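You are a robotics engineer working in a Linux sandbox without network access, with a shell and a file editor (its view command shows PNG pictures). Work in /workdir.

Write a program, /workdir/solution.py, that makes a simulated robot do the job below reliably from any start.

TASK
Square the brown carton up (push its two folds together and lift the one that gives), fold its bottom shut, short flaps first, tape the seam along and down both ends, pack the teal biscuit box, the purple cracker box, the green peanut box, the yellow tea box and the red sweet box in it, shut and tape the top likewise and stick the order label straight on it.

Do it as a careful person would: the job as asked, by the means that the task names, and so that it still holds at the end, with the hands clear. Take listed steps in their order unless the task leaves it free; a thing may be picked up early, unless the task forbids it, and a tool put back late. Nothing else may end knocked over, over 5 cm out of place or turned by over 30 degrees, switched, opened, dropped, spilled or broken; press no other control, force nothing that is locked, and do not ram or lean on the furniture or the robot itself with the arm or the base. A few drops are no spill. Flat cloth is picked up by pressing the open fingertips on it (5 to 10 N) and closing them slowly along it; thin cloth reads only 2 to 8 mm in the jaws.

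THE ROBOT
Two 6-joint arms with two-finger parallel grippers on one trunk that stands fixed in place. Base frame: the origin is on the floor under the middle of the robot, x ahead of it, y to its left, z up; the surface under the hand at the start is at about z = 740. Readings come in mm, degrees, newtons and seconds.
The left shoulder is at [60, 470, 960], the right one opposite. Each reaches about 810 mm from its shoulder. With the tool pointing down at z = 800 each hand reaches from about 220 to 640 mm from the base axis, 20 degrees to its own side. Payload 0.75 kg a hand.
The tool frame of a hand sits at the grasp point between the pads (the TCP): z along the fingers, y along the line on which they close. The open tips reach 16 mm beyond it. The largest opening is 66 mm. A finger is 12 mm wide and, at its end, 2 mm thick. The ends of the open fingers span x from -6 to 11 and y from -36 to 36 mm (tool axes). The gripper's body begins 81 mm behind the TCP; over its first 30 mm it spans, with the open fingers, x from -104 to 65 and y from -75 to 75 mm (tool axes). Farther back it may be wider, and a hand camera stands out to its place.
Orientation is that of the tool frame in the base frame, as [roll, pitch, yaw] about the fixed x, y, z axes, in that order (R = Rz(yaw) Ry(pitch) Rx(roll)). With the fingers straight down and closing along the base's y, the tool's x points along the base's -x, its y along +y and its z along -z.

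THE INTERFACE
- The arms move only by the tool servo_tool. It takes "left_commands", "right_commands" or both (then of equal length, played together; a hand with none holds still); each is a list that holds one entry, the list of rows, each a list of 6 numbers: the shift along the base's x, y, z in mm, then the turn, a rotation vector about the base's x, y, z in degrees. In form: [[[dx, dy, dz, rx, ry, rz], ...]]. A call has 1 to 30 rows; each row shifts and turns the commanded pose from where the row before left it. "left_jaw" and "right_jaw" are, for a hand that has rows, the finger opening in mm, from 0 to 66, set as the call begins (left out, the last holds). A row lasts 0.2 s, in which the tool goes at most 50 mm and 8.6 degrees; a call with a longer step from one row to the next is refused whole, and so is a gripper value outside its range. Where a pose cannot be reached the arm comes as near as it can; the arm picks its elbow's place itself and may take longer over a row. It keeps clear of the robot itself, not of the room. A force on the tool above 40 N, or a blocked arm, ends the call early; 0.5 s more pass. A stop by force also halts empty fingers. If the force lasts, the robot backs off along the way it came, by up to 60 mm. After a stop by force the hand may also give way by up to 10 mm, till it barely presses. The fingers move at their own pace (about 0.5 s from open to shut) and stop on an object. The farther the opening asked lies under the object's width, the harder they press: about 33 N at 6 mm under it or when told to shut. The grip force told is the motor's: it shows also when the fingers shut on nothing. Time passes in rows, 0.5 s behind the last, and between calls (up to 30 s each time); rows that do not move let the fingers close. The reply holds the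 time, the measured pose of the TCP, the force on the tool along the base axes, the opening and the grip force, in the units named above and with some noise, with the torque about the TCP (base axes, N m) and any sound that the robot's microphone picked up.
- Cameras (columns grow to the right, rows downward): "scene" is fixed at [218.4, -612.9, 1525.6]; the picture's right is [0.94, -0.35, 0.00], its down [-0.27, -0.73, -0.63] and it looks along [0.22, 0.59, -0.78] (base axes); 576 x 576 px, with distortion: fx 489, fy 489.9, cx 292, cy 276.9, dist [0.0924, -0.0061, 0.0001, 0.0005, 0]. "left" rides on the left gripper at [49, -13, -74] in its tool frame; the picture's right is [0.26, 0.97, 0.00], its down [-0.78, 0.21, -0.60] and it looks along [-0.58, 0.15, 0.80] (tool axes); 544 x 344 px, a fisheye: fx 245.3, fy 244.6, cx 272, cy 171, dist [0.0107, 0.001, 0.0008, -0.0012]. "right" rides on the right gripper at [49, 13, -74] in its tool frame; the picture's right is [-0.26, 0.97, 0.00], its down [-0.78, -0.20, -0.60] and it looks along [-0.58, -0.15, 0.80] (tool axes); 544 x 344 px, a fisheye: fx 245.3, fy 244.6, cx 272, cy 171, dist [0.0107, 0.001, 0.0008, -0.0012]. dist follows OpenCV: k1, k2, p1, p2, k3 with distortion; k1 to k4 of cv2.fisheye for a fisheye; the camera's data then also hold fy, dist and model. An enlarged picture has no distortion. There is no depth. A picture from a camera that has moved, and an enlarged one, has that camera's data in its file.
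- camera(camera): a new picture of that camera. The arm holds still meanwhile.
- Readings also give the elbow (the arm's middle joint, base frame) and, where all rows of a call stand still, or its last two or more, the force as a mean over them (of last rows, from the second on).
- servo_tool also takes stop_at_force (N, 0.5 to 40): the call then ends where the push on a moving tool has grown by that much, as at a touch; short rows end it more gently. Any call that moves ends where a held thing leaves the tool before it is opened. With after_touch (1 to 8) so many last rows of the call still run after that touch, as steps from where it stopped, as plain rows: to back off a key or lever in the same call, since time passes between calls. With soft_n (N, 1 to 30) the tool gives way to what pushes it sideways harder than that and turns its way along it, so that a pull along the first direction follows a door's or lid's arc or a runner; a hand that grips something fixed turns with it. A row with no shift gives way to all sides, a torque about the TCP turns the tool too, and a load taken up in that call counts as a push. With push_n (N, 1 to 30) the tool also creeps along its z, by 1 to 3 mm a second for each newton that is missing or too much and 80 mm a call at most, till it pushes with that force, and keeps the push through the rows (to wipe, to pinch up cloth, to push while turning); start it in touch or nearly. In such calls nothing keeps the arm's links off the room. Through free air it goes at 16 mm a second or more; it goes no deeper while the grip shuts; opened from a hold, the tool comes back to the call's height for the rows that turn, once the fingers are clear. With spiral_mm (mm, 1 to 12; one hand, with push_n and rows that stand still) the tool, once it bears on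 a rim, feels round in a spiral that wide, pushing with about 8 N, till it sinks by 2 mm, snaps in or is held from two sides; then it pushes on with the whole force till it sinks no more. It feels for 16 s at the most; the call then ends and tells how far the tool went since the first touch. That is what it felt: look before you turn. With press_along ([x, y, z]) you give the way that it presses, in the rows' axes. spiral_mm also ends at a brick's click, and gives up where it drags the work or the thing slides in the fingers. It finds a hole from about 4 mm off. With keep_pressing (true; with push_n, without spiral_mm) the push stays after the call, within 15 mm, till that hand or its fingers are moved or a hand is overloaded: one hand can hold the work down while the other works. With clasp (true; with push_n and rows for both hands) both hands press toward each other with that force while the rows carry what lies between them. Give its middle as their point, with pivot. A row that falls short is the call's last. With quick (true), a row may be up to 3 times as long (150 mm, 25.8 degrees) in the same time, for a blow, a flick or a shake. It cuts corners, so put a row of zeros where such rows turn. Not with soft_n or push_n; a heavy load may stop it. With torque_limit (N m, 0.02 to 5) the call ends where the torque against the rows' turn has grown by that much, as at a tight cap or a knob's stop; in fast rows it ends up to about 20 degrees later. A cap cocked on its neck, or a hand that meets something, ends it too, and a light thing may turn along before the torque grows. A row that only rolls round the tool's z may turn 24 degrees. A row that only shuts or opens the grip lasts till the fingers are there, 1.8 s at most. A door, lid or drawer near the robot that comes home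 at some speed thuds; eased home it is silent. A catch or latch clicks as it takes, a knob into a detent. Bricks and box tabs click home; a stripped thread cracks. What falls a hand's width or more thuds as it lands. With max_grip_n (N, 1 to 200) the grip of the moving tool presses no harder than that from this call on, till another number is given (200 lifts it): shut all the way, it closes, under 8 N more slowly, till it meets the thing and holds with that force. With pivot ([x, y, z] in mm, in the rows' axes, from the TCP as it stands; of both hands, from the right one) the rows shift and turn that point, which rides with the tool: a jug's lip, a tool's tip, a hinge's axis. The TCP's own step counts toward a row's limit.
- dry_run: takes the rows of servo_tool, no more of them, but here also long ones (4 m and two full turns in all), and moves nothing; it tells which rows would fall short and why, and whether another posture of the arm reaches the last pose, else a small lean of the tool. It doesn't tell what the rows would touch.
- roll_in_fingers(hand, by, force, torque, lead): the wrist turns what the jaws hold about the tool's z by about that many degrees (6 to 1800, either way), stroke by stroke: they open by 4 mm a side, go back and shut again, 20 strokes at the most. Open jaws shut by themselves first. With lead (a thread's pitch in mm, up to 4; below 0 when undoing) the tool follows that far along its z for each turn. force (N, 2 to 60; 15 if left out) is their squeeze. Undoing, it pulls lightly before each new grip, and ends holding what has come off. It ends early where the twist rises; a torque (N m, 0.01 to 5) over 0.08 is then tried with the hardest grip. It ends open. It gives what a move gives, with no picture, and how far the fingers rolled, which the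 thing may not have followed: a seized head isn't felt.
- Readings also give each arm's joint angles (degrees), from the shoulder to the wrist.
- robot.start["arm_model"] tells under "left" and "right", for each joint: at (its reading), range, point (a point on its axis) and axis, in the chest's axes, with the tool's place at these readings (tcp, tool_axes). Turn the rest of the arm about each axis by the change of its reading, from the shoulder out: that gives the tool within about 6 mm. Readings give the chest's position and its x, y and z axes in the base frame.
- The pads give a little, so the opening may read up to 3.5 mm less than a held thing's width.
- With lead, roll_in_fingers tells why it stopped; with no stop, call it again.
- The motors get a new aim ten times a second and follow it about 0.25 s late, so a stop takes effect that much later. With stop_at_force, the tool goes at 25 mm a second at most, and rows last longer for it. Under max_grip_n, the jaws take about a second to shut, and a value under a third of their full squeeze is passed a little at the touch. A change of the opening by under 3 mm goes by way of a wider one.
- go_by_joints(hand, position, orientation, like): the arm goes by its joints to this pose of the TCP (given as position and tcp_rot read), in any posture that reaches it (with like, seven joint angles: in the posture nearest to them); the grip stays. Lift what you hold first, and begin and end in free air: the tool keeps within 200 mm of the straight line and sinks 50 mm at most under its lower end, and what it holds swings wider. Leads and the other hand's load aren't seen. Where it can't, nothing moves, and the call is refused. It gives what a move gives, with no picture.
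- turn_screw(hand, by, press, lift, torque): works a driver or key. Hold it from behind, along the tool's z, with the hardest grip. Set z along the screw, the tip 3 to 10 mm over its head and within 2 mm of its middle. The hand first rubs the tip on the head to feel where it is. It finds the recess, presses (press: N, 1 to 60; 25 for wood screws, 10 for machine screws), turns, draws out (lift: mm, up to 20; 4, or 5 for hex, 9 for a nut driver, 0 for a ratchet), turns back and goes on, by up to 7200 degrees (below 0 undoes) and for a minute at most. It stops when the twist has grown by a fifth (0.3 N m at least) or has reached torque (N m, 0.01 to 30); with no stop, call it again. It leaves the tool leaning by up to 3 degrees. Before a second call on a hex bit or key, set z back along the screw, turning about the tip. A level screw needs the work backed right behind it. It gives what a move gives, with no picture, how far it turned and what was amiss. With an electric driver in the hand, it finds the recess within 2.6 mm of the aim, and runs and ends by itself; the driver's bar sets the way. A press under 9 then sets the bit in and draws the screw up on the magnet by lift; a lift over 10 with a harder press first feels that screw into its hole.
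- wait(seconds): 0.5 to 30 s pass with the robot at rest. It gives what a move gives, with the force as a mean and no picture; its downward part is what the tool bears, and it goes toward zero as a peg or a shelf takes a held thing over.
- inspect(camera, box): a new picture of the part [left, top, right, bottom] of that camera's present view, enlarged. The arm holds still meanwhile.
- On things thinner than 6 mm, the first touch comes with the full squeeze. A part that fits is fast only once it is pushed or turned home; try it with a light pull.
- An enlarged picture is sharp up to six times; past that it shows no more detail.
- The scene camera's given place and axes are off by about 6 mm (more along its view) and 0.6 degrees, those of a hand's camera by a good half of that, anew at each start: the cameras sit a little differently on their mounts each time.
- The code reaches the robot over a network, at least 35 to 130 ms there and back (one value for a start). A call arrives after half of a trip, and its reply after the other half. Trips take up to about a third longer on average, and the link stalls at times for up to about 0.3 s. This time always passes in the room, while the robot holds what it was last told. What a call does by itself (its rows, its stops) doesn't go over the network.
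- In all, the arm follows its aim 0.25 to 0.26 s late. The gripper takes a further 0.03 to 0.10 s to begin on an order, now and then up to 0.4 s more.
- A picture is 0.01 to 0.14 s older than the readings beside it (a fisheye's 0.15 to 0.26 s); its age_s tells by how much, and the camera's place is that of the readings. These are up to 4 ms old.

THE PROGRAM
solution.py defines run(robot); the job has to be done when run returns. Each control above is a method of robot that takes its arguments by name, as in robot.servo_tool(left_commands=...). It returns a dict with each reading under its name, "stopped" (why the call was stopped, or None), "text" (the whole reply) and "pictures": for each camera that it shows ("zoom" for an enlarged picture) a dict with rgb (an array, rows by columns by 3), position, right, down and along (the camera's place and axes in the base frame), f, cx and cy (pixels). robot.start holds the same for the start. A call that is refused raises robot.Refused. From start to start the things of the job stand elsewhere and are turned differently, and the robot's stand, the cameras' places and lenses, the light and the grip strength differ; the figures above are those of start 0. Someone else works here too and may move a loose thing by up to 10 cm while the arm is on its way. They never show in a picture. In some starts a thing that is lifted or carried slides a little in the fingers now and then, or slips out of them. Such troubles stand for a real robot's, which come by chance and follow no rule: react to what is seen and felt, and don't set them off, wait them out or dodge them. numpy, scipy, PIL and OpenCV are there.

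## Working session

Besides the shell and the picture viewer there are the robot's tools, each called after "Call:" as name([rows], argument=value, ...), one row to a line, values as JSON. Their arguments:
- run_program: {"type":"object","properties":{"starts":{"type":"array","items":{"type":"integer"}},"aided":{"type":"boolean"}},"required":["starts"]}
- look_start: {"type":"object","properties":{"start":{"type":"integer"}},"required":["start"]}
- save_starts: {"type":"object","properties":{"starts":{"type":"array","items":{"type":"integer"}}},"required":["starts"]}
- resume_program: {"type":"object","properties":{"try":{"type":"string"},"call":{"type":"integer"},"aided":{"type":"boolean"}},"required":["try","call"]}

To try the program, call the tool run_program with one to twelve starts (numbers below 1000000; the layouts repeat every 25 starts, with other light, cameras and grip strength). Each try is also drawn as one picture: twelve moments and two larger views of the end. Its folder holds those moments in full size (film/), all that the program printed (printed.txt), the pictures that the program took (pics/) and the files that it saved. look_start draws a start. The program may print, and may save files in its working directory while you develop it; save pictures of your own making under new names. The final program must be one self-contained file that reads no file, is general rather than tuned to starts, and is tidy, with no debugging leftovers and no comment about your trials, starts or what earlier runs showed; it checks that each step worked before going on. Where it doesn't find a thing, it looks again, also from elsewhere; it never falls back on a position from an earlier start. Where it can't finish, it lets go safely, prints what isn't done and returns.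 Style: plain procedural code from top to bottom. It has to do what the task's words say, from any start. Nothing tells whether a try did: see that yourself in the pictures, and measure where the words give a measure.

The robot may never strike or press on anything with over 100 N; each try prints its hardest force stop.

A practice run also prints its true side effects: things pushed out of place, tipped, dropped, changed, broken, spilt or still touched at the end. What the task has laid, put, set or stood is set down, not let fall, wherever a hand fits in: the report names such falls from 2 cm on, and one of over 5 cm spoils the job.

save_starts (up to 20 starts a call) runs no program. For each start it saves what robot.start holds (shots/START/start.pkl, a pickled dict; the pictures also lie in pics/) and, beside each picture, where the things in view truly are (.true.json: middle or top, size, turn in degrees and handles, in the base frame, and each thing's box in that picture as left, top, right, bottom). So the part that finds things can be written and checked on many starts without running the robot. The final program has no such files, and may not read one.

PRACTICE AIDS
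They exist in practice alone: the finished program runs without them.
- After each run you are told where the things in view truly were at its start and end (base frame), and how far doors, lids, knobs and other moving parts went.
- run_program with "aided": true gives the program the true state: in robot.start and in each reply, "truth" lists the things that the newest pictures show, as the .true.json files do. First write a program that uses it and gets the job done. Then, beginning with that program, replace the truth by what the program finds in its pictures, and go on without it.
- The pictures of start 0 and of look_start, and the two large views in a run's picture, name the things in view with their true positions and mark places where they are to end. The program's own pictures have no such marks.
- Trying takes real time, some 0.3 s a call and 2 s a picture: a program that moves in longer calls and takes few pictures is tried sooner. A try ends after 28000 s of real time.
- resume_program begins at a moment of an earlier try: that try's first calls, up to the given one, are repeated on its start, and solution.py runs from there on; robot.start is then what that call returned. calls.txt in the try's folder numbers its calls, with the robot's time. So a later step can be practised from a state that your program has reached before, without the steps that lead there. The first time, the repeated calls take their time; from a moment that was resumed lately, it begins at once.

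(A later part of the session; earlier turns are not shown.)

View /workdir/view/m.png

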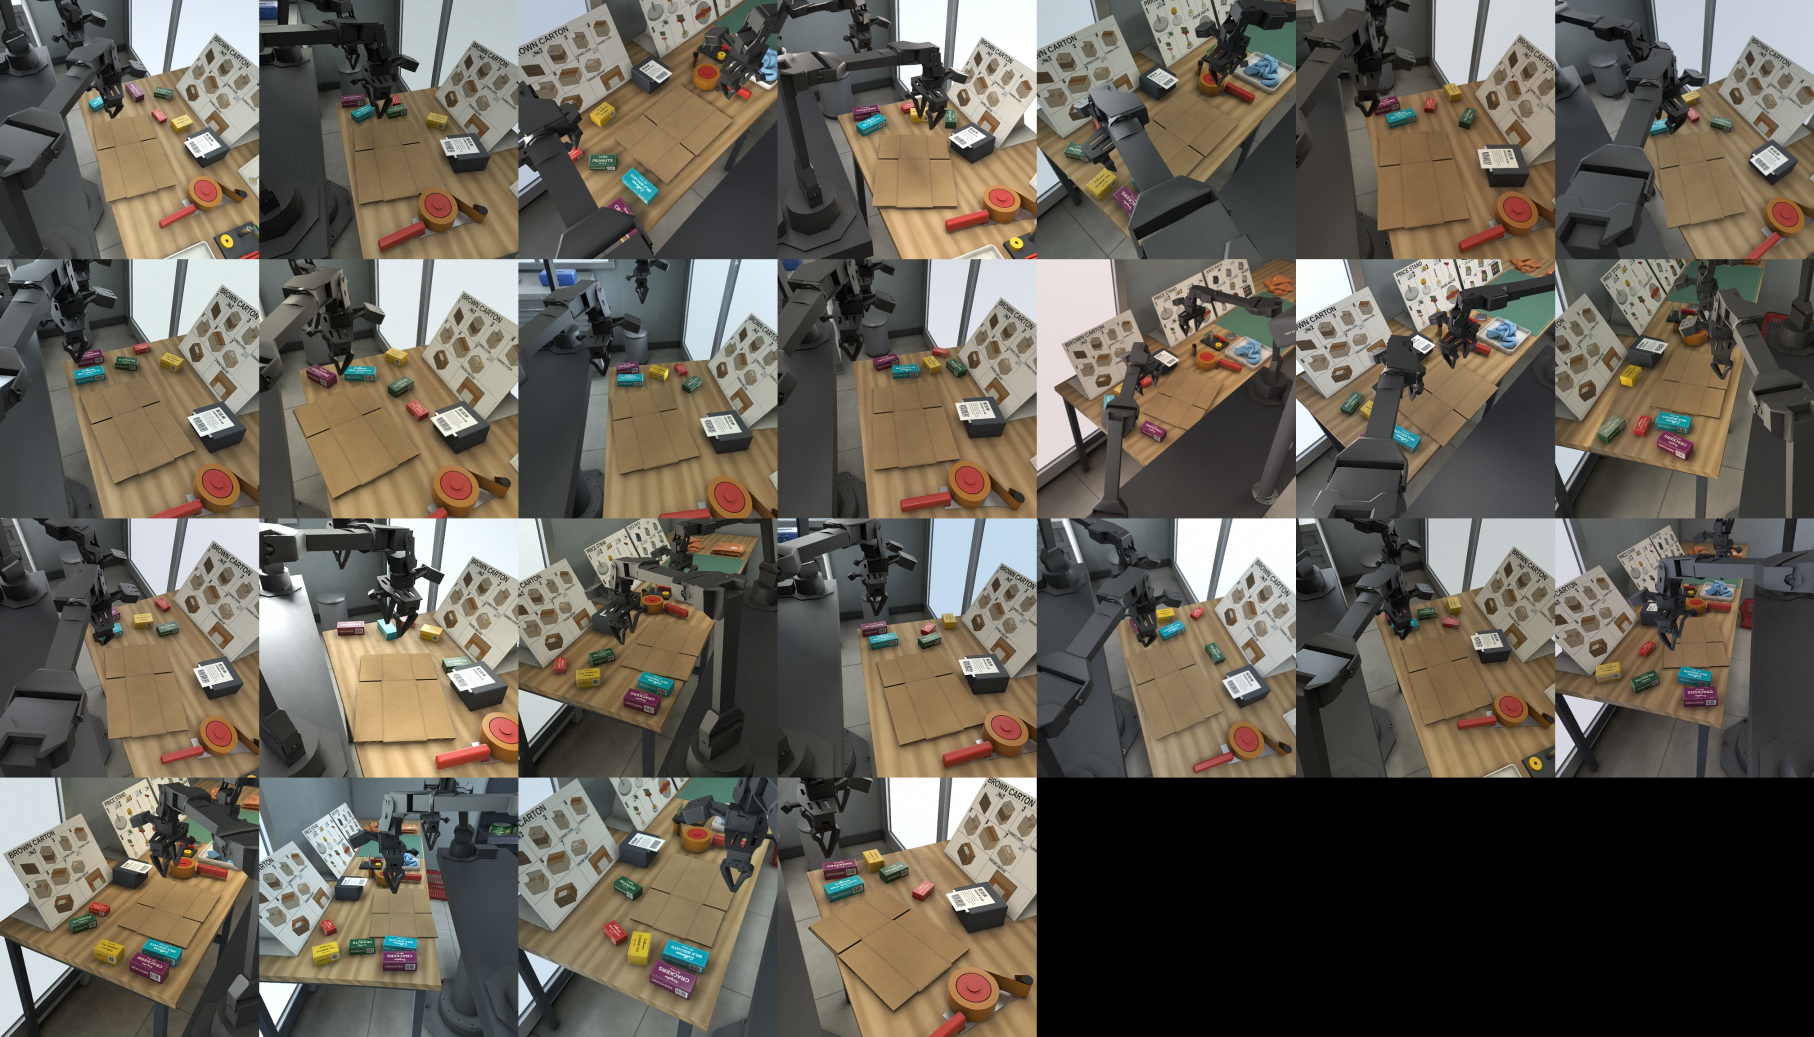

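```bash
cd /workdir; for n in $(seq 0 24); do echo "== $n: $(tail -n 1 /tmp/mk$n 2>/dev/null | cut -c1-160)"; done; ps aux | grep -c mock2; wc -l src/*.py dev/*.py exp/full.py
```

```text
== 0: 
== 1: 
== 2: 
== 3: 
== 4: 
== 5: 
== 6: 
== 7: 
== 8: 
== 9: 
== 10: 
== 11: 
== 12: 
== 13: 
== 14: 
== 15: 
== 16: 
== 17: 
== 18: 
== 19: 
== 20: 
== 21: 
== 22: 
== 23: 
== 24: 
8
   197 src/00_base.py
   175 src/10_robot.py
   257 src/15_room.py
   210 src/20_calib.py
    83 src/30_things.py
   250 src/40_square.py
    92 src/60_flaps.py
   117 src/70_tape.py
    76 src/75_flip.py
   238 src/80_pack.py
    79 src/85_label.py
   108 src/88_places.py
    65 src/90_run.py
    35 dev/layout.py
   323 dev/lib.py
    24 dev/sol.py
    90 dev/stubs.py
    93 dev/tail.py
    72 exp/full.py
  2584 total
```

```bash
cd /workdir; cat src/00_base.py src/10_robot.py
```

```text
"""Erects a carton, tapes its bottom, packs five boxes, tapes its top and labels it.

Units are mm, degrees and newtons. A pose is a 4x4 matrix in the base frame.
"""
import functools
import itertools
import math
from types import SimpleNamespace

import cv2
import numpy as np
from scipy.sparse import coo_matrix
from scipy.sparse.csgraph import connected_components, dijkstra
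from scipy.spatial import cKDTree
from scipy.spatial.transform import Rotation

TABLE = 740.0
ARMS = ("left", "right")
MIRROR = {"left": -1.0, "right": 1.0}
SHOULDER = {"left": np.array([60.0, 470, 960]), "right": np.array([60.0, -470, 960])}
UPPER_ARM, FOREARM, HAND, ELBOW_OFFSET = 305.94, 300.0, 199.7, 11.31
JOINT_LOW = np.array([-175, -104, ELBOW_OFFSET, -175, -105, -175.0])
JOINT_HIGH = np.array([175, 70, 178, 175, 112, 175.0])
STIFFNESS = np.array([62, 220, 230, 60, 100, 20.0])  # N m per radian
SAG = np.array([0, 0.15, 0.15, 0.68, 0.43, 0])  # degrees per N m of the arm's own weight
FRICTION = np.array([0.18, 0.5, 0.42, 0.25, 0.2, 0.25])  # degrees of lag
LOAD_FRICTION = np.array([0, 0.04, 0, 0, 0, 0])  # degrees of lag per N m
FINGERTIP = np.array([2.5, 0, 16])
UP = np.array([0, 0, 1.0])
PARK = np.array([5, -48, 136, 0, 72, 0.0])
EMPTY = SimpleNamespace(blocks=[], points=np.zeros((0, 3)), weight=0, centre=np.zeros(3), contact=FINGERTIP, seat=0)

S = SimpleNamespace()  # what the program knows about the robot and the things


class Trouble(Exception):
    """A step did not work out."""


# ---------------------------------------------------------------- geometry

def vec(*values):
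    return np.array(values, float)


def unit(v):
    v = np.asarray(v, float)
    return v / np.linalg.norm(v, axis=-1, keepdims=True)


def norm(v):
    return np.linalg.norm(v, axis=-1)


def sin(angle):
    return math.sin(math.radians(angle))


def cos(angle):
    return math.cos(math.radians(angle))


def wrap(angle, period=360):
    return (angle + period / 2) % period - period / 2


def heading(v):
    return math.degrees(math.atan2(v[1], v[0]))


def rx(a):
    return np.array([[1, 0, 0], [0, cos(a), -sin(a)], [0, sin(a), cos(a)]])


def ry(a):
    return np.array([[cos(a), 0, sin(a)], [0, 1, 0], [-sin(a), 0, cos(a)]])


def rz(a):
    return np.array([[cos(a), -sin(a), 0], [sin(a), cos(a), 0], [0, 0, 1]])


def rotation(rotvec):
    return cv2.Rodrigues(np.radians(np.asarray(rotvec, float)))[0]


def rotvec(R):
    return Rotation.from_matrix(R).as_rotvec(degrees=True)


def pose(p=(0, 0, 0), R=np.eye(3)):
    T = np.eye(4)
    T[:3, :3], T[:3, 3] = R, p
    return T


def inverse(T):
    return pose(-T[:3, :3].T @ T[:3, 3], T[:3, :3].T)


def apply(T, points):
    return np.asarray(points, float) @ T[:3, :3].T + T[:3, 3]


def shifted(T, v):
    return pose(T[:3, 3] + v, T[:3, :3])


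def about(point, R):
    """The turn R about a point."""
    return pose(point - R @ np.asarray(point, float), R)


def frame(z, y):
    x = unit(np.cross(y, z))
    return np.column_stack([x, np.cross(unit(z), x), unit(z)])


def difference(T0, T1):
    return np.r_[T1[:3, 3] - T0[:3, 3], rotvec(T1[:3, :3] @ T0[:3, :3].T)]


def stepped(T, step):
    return pose(T[:3, 3] + step[:3], rotation(step[3:]) @ T[:3, :3])


def aim(towards, tilt, roll=0):
    """Fingers leaning by tilt from straight down; at roll 0 they close level, camera underneath."""
    return rz(towards) @ ry(-tilt) @ np.diag([-1.0, 1, -1]) @ rz(roll)


def tip(point, R, local=FINGERTIP):
    """The tool pose that has the middle between the fingertips, or another point of the hand, at this point."""
    return pose(point - R @ local, R)


# ---------------------------------------------------------------- kinematics

def chain(arm, q):
    """The tool pose, and a point on each joint's axis with that axis."""
    s = MIRROR[arm]
    R1 = rz(s * q[0])
    R2 = R1 @ ry(q[1])
    R3 = R2 @ ry(q[2])
    R4 = R3 @ rz(s * q[3])
    R6 = R4 @ ry(q[4]) @ rz(s * q[5])
    elbow = SHOULDER[arm] + R2 @ vec(60, 0, 300)
    wrist = elbow + R3[:, 2] * FOREARM
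    points = np.array([SHOULDER[arm], SHOULDER[arm], elbow, wrist, wrist, wrist])
    axes = np.array([s * UP, R1[:, 1], R1[:, 1], s * R3[:, 2], R4[:, 1], s * R6[:, 2]])
    return pose(wrist + R6[:, 2] * HAND, R6), points, axes


def forward(arm, q):
    return chain(arm, q)[0]


def solutions(arm, T):
    """The joint angles for a tool pose, with the wrist bent either way."""
    s = MIRROR[arm]
    w = T[:3, 3] - T[:3, 2] * HAND - SHOULDER[arm]
    c = (w @ w - UPPER_ARM ** 2 - FOREARM ** 2) / (2 * UPPER_ARM * FOREARM)
    if abs(c) > 1:
        return []
    bend = math.degrees(math.acos(c))
    lean = heading((w[2], math.hypot(w[0], w[1]))) - heading((UPPER_ARM + FOREARM * c, FOREARM * sin(bend)))
    M = (rz(heading(w)) @ ry(lean + bend)).T @ T[:3, :3]
    q4, q6 = heading(M[:, 2]), heading((-M[2, 0], M[2, 1]))
    q5 = math.degrees(math.acos(min(1, max(-1, M[2, 2]))))
    base = (s * heading(w), lean - ELBOW_OFFSET, bend + ELBOW_OFFSET)
    return [vec(*base, s * q4, q5, s * q6), vec(*base, s * wrap(q4 + 180), -q5, s * wrap(q6 + 180))]


def nearest(arm, T, q):
    """The joint angles for a tool pose that follow on from q, or None."""
    options = [q + wrap(k - q) for k in solutions(arm, T)]
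    return min(options, key=lambda k: np.abs(k - q).sum(), default=None)


def margin(q):
    """How far the joints are from their limits."""
    return min((q - JOINT_LOW).min(), (JOINT_HIGH - q).min())


def torques(arm, q, force, local):
    """The joint torques (N m) with which a point of the hand presses with this force."""
    T, points, axes = chain(arm, q)
    return (np.cross(apply(T, local) - points, force) * axes).sum(1) / 1000


def weight_torques(arm, q):
    T, points, axes = chain(arm, q)
    shoulder, elbow, wrist = points[1:4]
    masses = ((7.8, shoulder + 0.7 * (elbow - shoulder), 2), (7.4, elbow + 0.55 * (wrist - elbow), 3),
              (7.6, apply(T, (-7, 0, -104)), 6))
    return sum((np.cross(at - points, UP * newtons) * axes).sum(1) * (np.arange(6) < joints)
               for newtons, at, joints in masses) / 1000


# ---------------------------------------------------------------- moving the soft arms

def call(name, **arguments):
    reply = getattr(S.robot, name)(**arguments)
    if "left_position" in reply:
        S.reading = reply
    return reply


def read_pose(arm):
    R = Rotation.from_euler("xyz", S.reading[arm + "_tcp_rot"], degrees=True).as_matrix()
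    return pose(S.reading[arm + "_position"], R)


def read_joints(arm):
    return np.delete(np.array(S.reading[arm + "_joint angles"], float), 2)


def where(arm):
    """Where the tool truly is."""
    q = read_joints(arm)
    return forward(arm, q + S.offset[arm]) @ inverse(forward(arm, q)) @ read_pose(arm)


def goal(arm):
    """Where the tool was last sent, without the lead that makes it press."""
    return forward(arm, S.q[arm])


def opening(arm):
    return S.reading[arm + "_gripper_width"]


def felt(arm):
    return np.array(S.reading[arm + "_contact_force"], float)


def restart_from_reading(arm):
    S.command[arm] = read_pose(arm)
    S.q[arm] = read_joints(arm) + S.offset[arm]
    S.force[arm] = np.zeros(3)
    S.trim[arm] = np.zeros(6)


def by_joints(arm, command, q):
    """Sets the command outright; the arm goes there by its joints. Only in free air."""
    S.command[arm], S.q[arm], S.force[arm], S.trim[arm] = command, q, np.zeros(3), np.zeros(6)
    reply = call("go_by_joints", hand=arm, position=command[:3, 3].tolist(), like=np.insert(q - S.offset[arm], 2, 0).tolist(),
                 orientation=Rotation.from_matrix(command[:3, :3]).as_euler("xyz", degrees=True).tolist())
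    if reply["stopped"]:
        restart_from_reading(arm)
        raise Trouble(f"the {arm} arm was stopped: {reply['stopped']}")


def take_over(robot):
    """Sets both arms' commands to known poses."""
    S.robot, S.reading = robot, robot.start
    S.offset, S.mount, S.trim, S.slack = ({arm: np.zeros(6) for arm in ARMS} for _ in range(4))
    S.load = dict.fromkeys(ARMS, EMPTY)
    S.command, S.q, S.force = {}, {}, {}
    S.scene_error, S.room = np.zeros(6), furniture()
    S.boxes, S.sizes, S.packed = {}, dict(BOXES), []
    for arm in ARMS:
        restart_from_reading(arm)
    for arm in ARMS:
        by_joints(arm, S.command[arm], S.q[arm])


def pressing(target, force):
    """A waypoint at which the hand presses on the work with this force."""
    return target, np.asarray(force, float)


def spell_out(starts, paths, speed, turn):
    """Rows of (joint angles, force) for each arm. Poses are joined by straight lines, joint angles evenly."""
    rows = {arm: [starts[arm]] for arm in paths}
    for k in range(max(map(len, paths.values()))):
        legs, count = {}, 1
        for arm, path in paths.items():
            point = path[min(k, len(path) - 1)]
            target, force = point if isinstance(point, tuple) else (point, np.zeros(3))
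            q0, force0 = rows[arm][-1]
            T0 = forward(arm, q0)
            if target.ndim == 1:
                way = [forward(arm, q0 + (target - q0) * t) for t in np.linspace(0, 1, 9)]
                steps = 8 * np.array([difference(a, b) for a, b in zip(way, way[1:])])
                size = max(norm(steps[:, :3]).max() / speed, norm(steps[:, 3:]).max() / turn,
                           np.abs(target - q0).max() / (1.5 * turn))
                step = target - q0
            else:
                step = difference(T0, target)
                size = max(norm(step[:3]) / speed, norm(step[3:]) / turn)
            count = max(count, math.ceil(size - 1e-6), math.ceil(norm(force - force0) / 6))
            legs[arm] = target.ndim, q0, T0, step, force0, force
        for arm, (kind, q0, T0, step, force0, force) in legs.items():
            for t in np.arange(1, count + 1) / count:
                q = q0 + step * t if kind == 1 else nearest(arm, stepped(T0, step * t), rows[arm][-1][0])
                if q is None:
                    raise Trouble(f"the {arm} arm does not reach")
                rows[arm].append((q, force0 + (force - force0) * t))
    return rows


def servo_pose(arm, q, force, slack, trim):
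    """The command that brings the arm to q against its weight, its friction and the work."""
    load = S.load[arm]
    weight = weight_torques(arm, q)
    work = torques(arm, q, force, load.contact) + torques(arm, q, UP * load.weight, load.centre)
    lead = SAG * weight + np.degrees(work / STIFFNESS) + (FRICTION + LOAD_FRICTION * np.abs(weight)) * slack
    return forward(arm, q - S.offset[arm] + trim + lead)


def move(left=None, right=None, speed=36, turn=7, jaws=None, hold=0, **limits):
    """Runs the arms through their waypoints together. Tells why it was stopped, if it was."""
    paths = {arm: path if isinstance(path, list) else [path]
             for arm, path in zip(ARMS, (left, right)) if path is not None}
    rows = spell_out({arm: (S.q[arm], S.force[arm]) for arm in paths}, paths, speed, turn)
    plan, last = [], {arm: (S.command[arm], S.slack[arm], S.trim[arm]) for arm in paths}
    for k in range(1, len(next(iter(rows.values())))):
        now = {}
        for arm in paths:
            q, force = rows[arm][k]
            change = q - rows[arm][k - 1][0]
            slack = np.clip(last[arm][1] + change / 0.25, -1, 1)
            trim = last[arm][2] * np.exp(-np.abs(change) / 15)
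            now[arm] = servo_pose(arm, q, force, slack, trim), slack, trim
        steps = {arm: difference(last[arm][0], now[arm][0]) for arm in paths}
        parts = max(1, *(math.ceil(max(norm(s[:3]) / 49, norm(s[3:]) / 8.5)) for s in steps.values()))
        plan += [{arm: (steps[arm] / parts, *now[arm], *rows[arm][k]) for arm in paths}] * parts
        last = now
    plan += [{arm: (np.zeros(6), *plan[-1][arm][1:]) for arm in paths}] * hold
    for first in range(0, len(plan), 30):
        batch = plan[first:first + 30]
        arguments = {arm + "_commands": [[row[arm][0].tolist() for row in batch]] for arm in paths}
        arguments.update({arm + "_jaw": float(width) for arm, width in (jaws or {}).items()})
        for arm in paths:
            for row in batch:
                S.command[arm] = stepped(S.command[arm], row[arm][0])
            S.slack[arm], S.trim[arm], S.q[arm], S.force[arm] = batch[-1][arm][2:]
        reply = call("servo_tool", **arguments, **limits)
        if reply["stopped"] or "out of reach" in reply["text"]:
            for arm in paths:
                restart_from_reading(arm)
            return reply["stopped"] or "out of reach"
    return None


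def go(arm, path, jaw=None, **options):
    return move(**{arm: path}, jaws=None if jaw is None else {arm: jaw}, **options)


def settle(*arms, within=2.0):
    """Trims the commands till the hands, in free air, truly are where they were sent."""
    for _ in range(3):
        off = [arm for arm in arms if norm(where(arm)[:3, 3] - goal(arm)[:3, 3]) > within]
        if not off:
            return
        for arm in off:
            reached = nearest(arm, where(arm), S.q[arm])
            error = S.q[arm] - (read_joints(arm) + S.offset[arm] if reached is None or abs(reached[4]) < 15 else reached)
            error[np.abs(error) < (0.08, 0.08, 0.1, 0.25, 0.25, 0.4)] = 0
            reverses = error * S.slack[arm] < 0
            S.trim[arm] = S.trim[arm] + error * np.where(reverses, 0.5, 1)
            S.slack[arm] = np.where(error == 0, S.slack[arm], np.sign(error))
        move(**{arm: pressing(S.q[arm], S.force[arm]) for arm in off})


def posture(arm, T):
    """The joint angles for a tool pose that keep farthest from the limits."""
    options = sorted(solutions(arm, T), key=lambda q: abs(q[3]) + 0.5 * abs(q[5]) + 1000 * (margin(q) < 2))
    if not options or margin(options[0]) < 2:
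        raise Trouble(f"the {arm} arm does not reach")
    return options[0]
```

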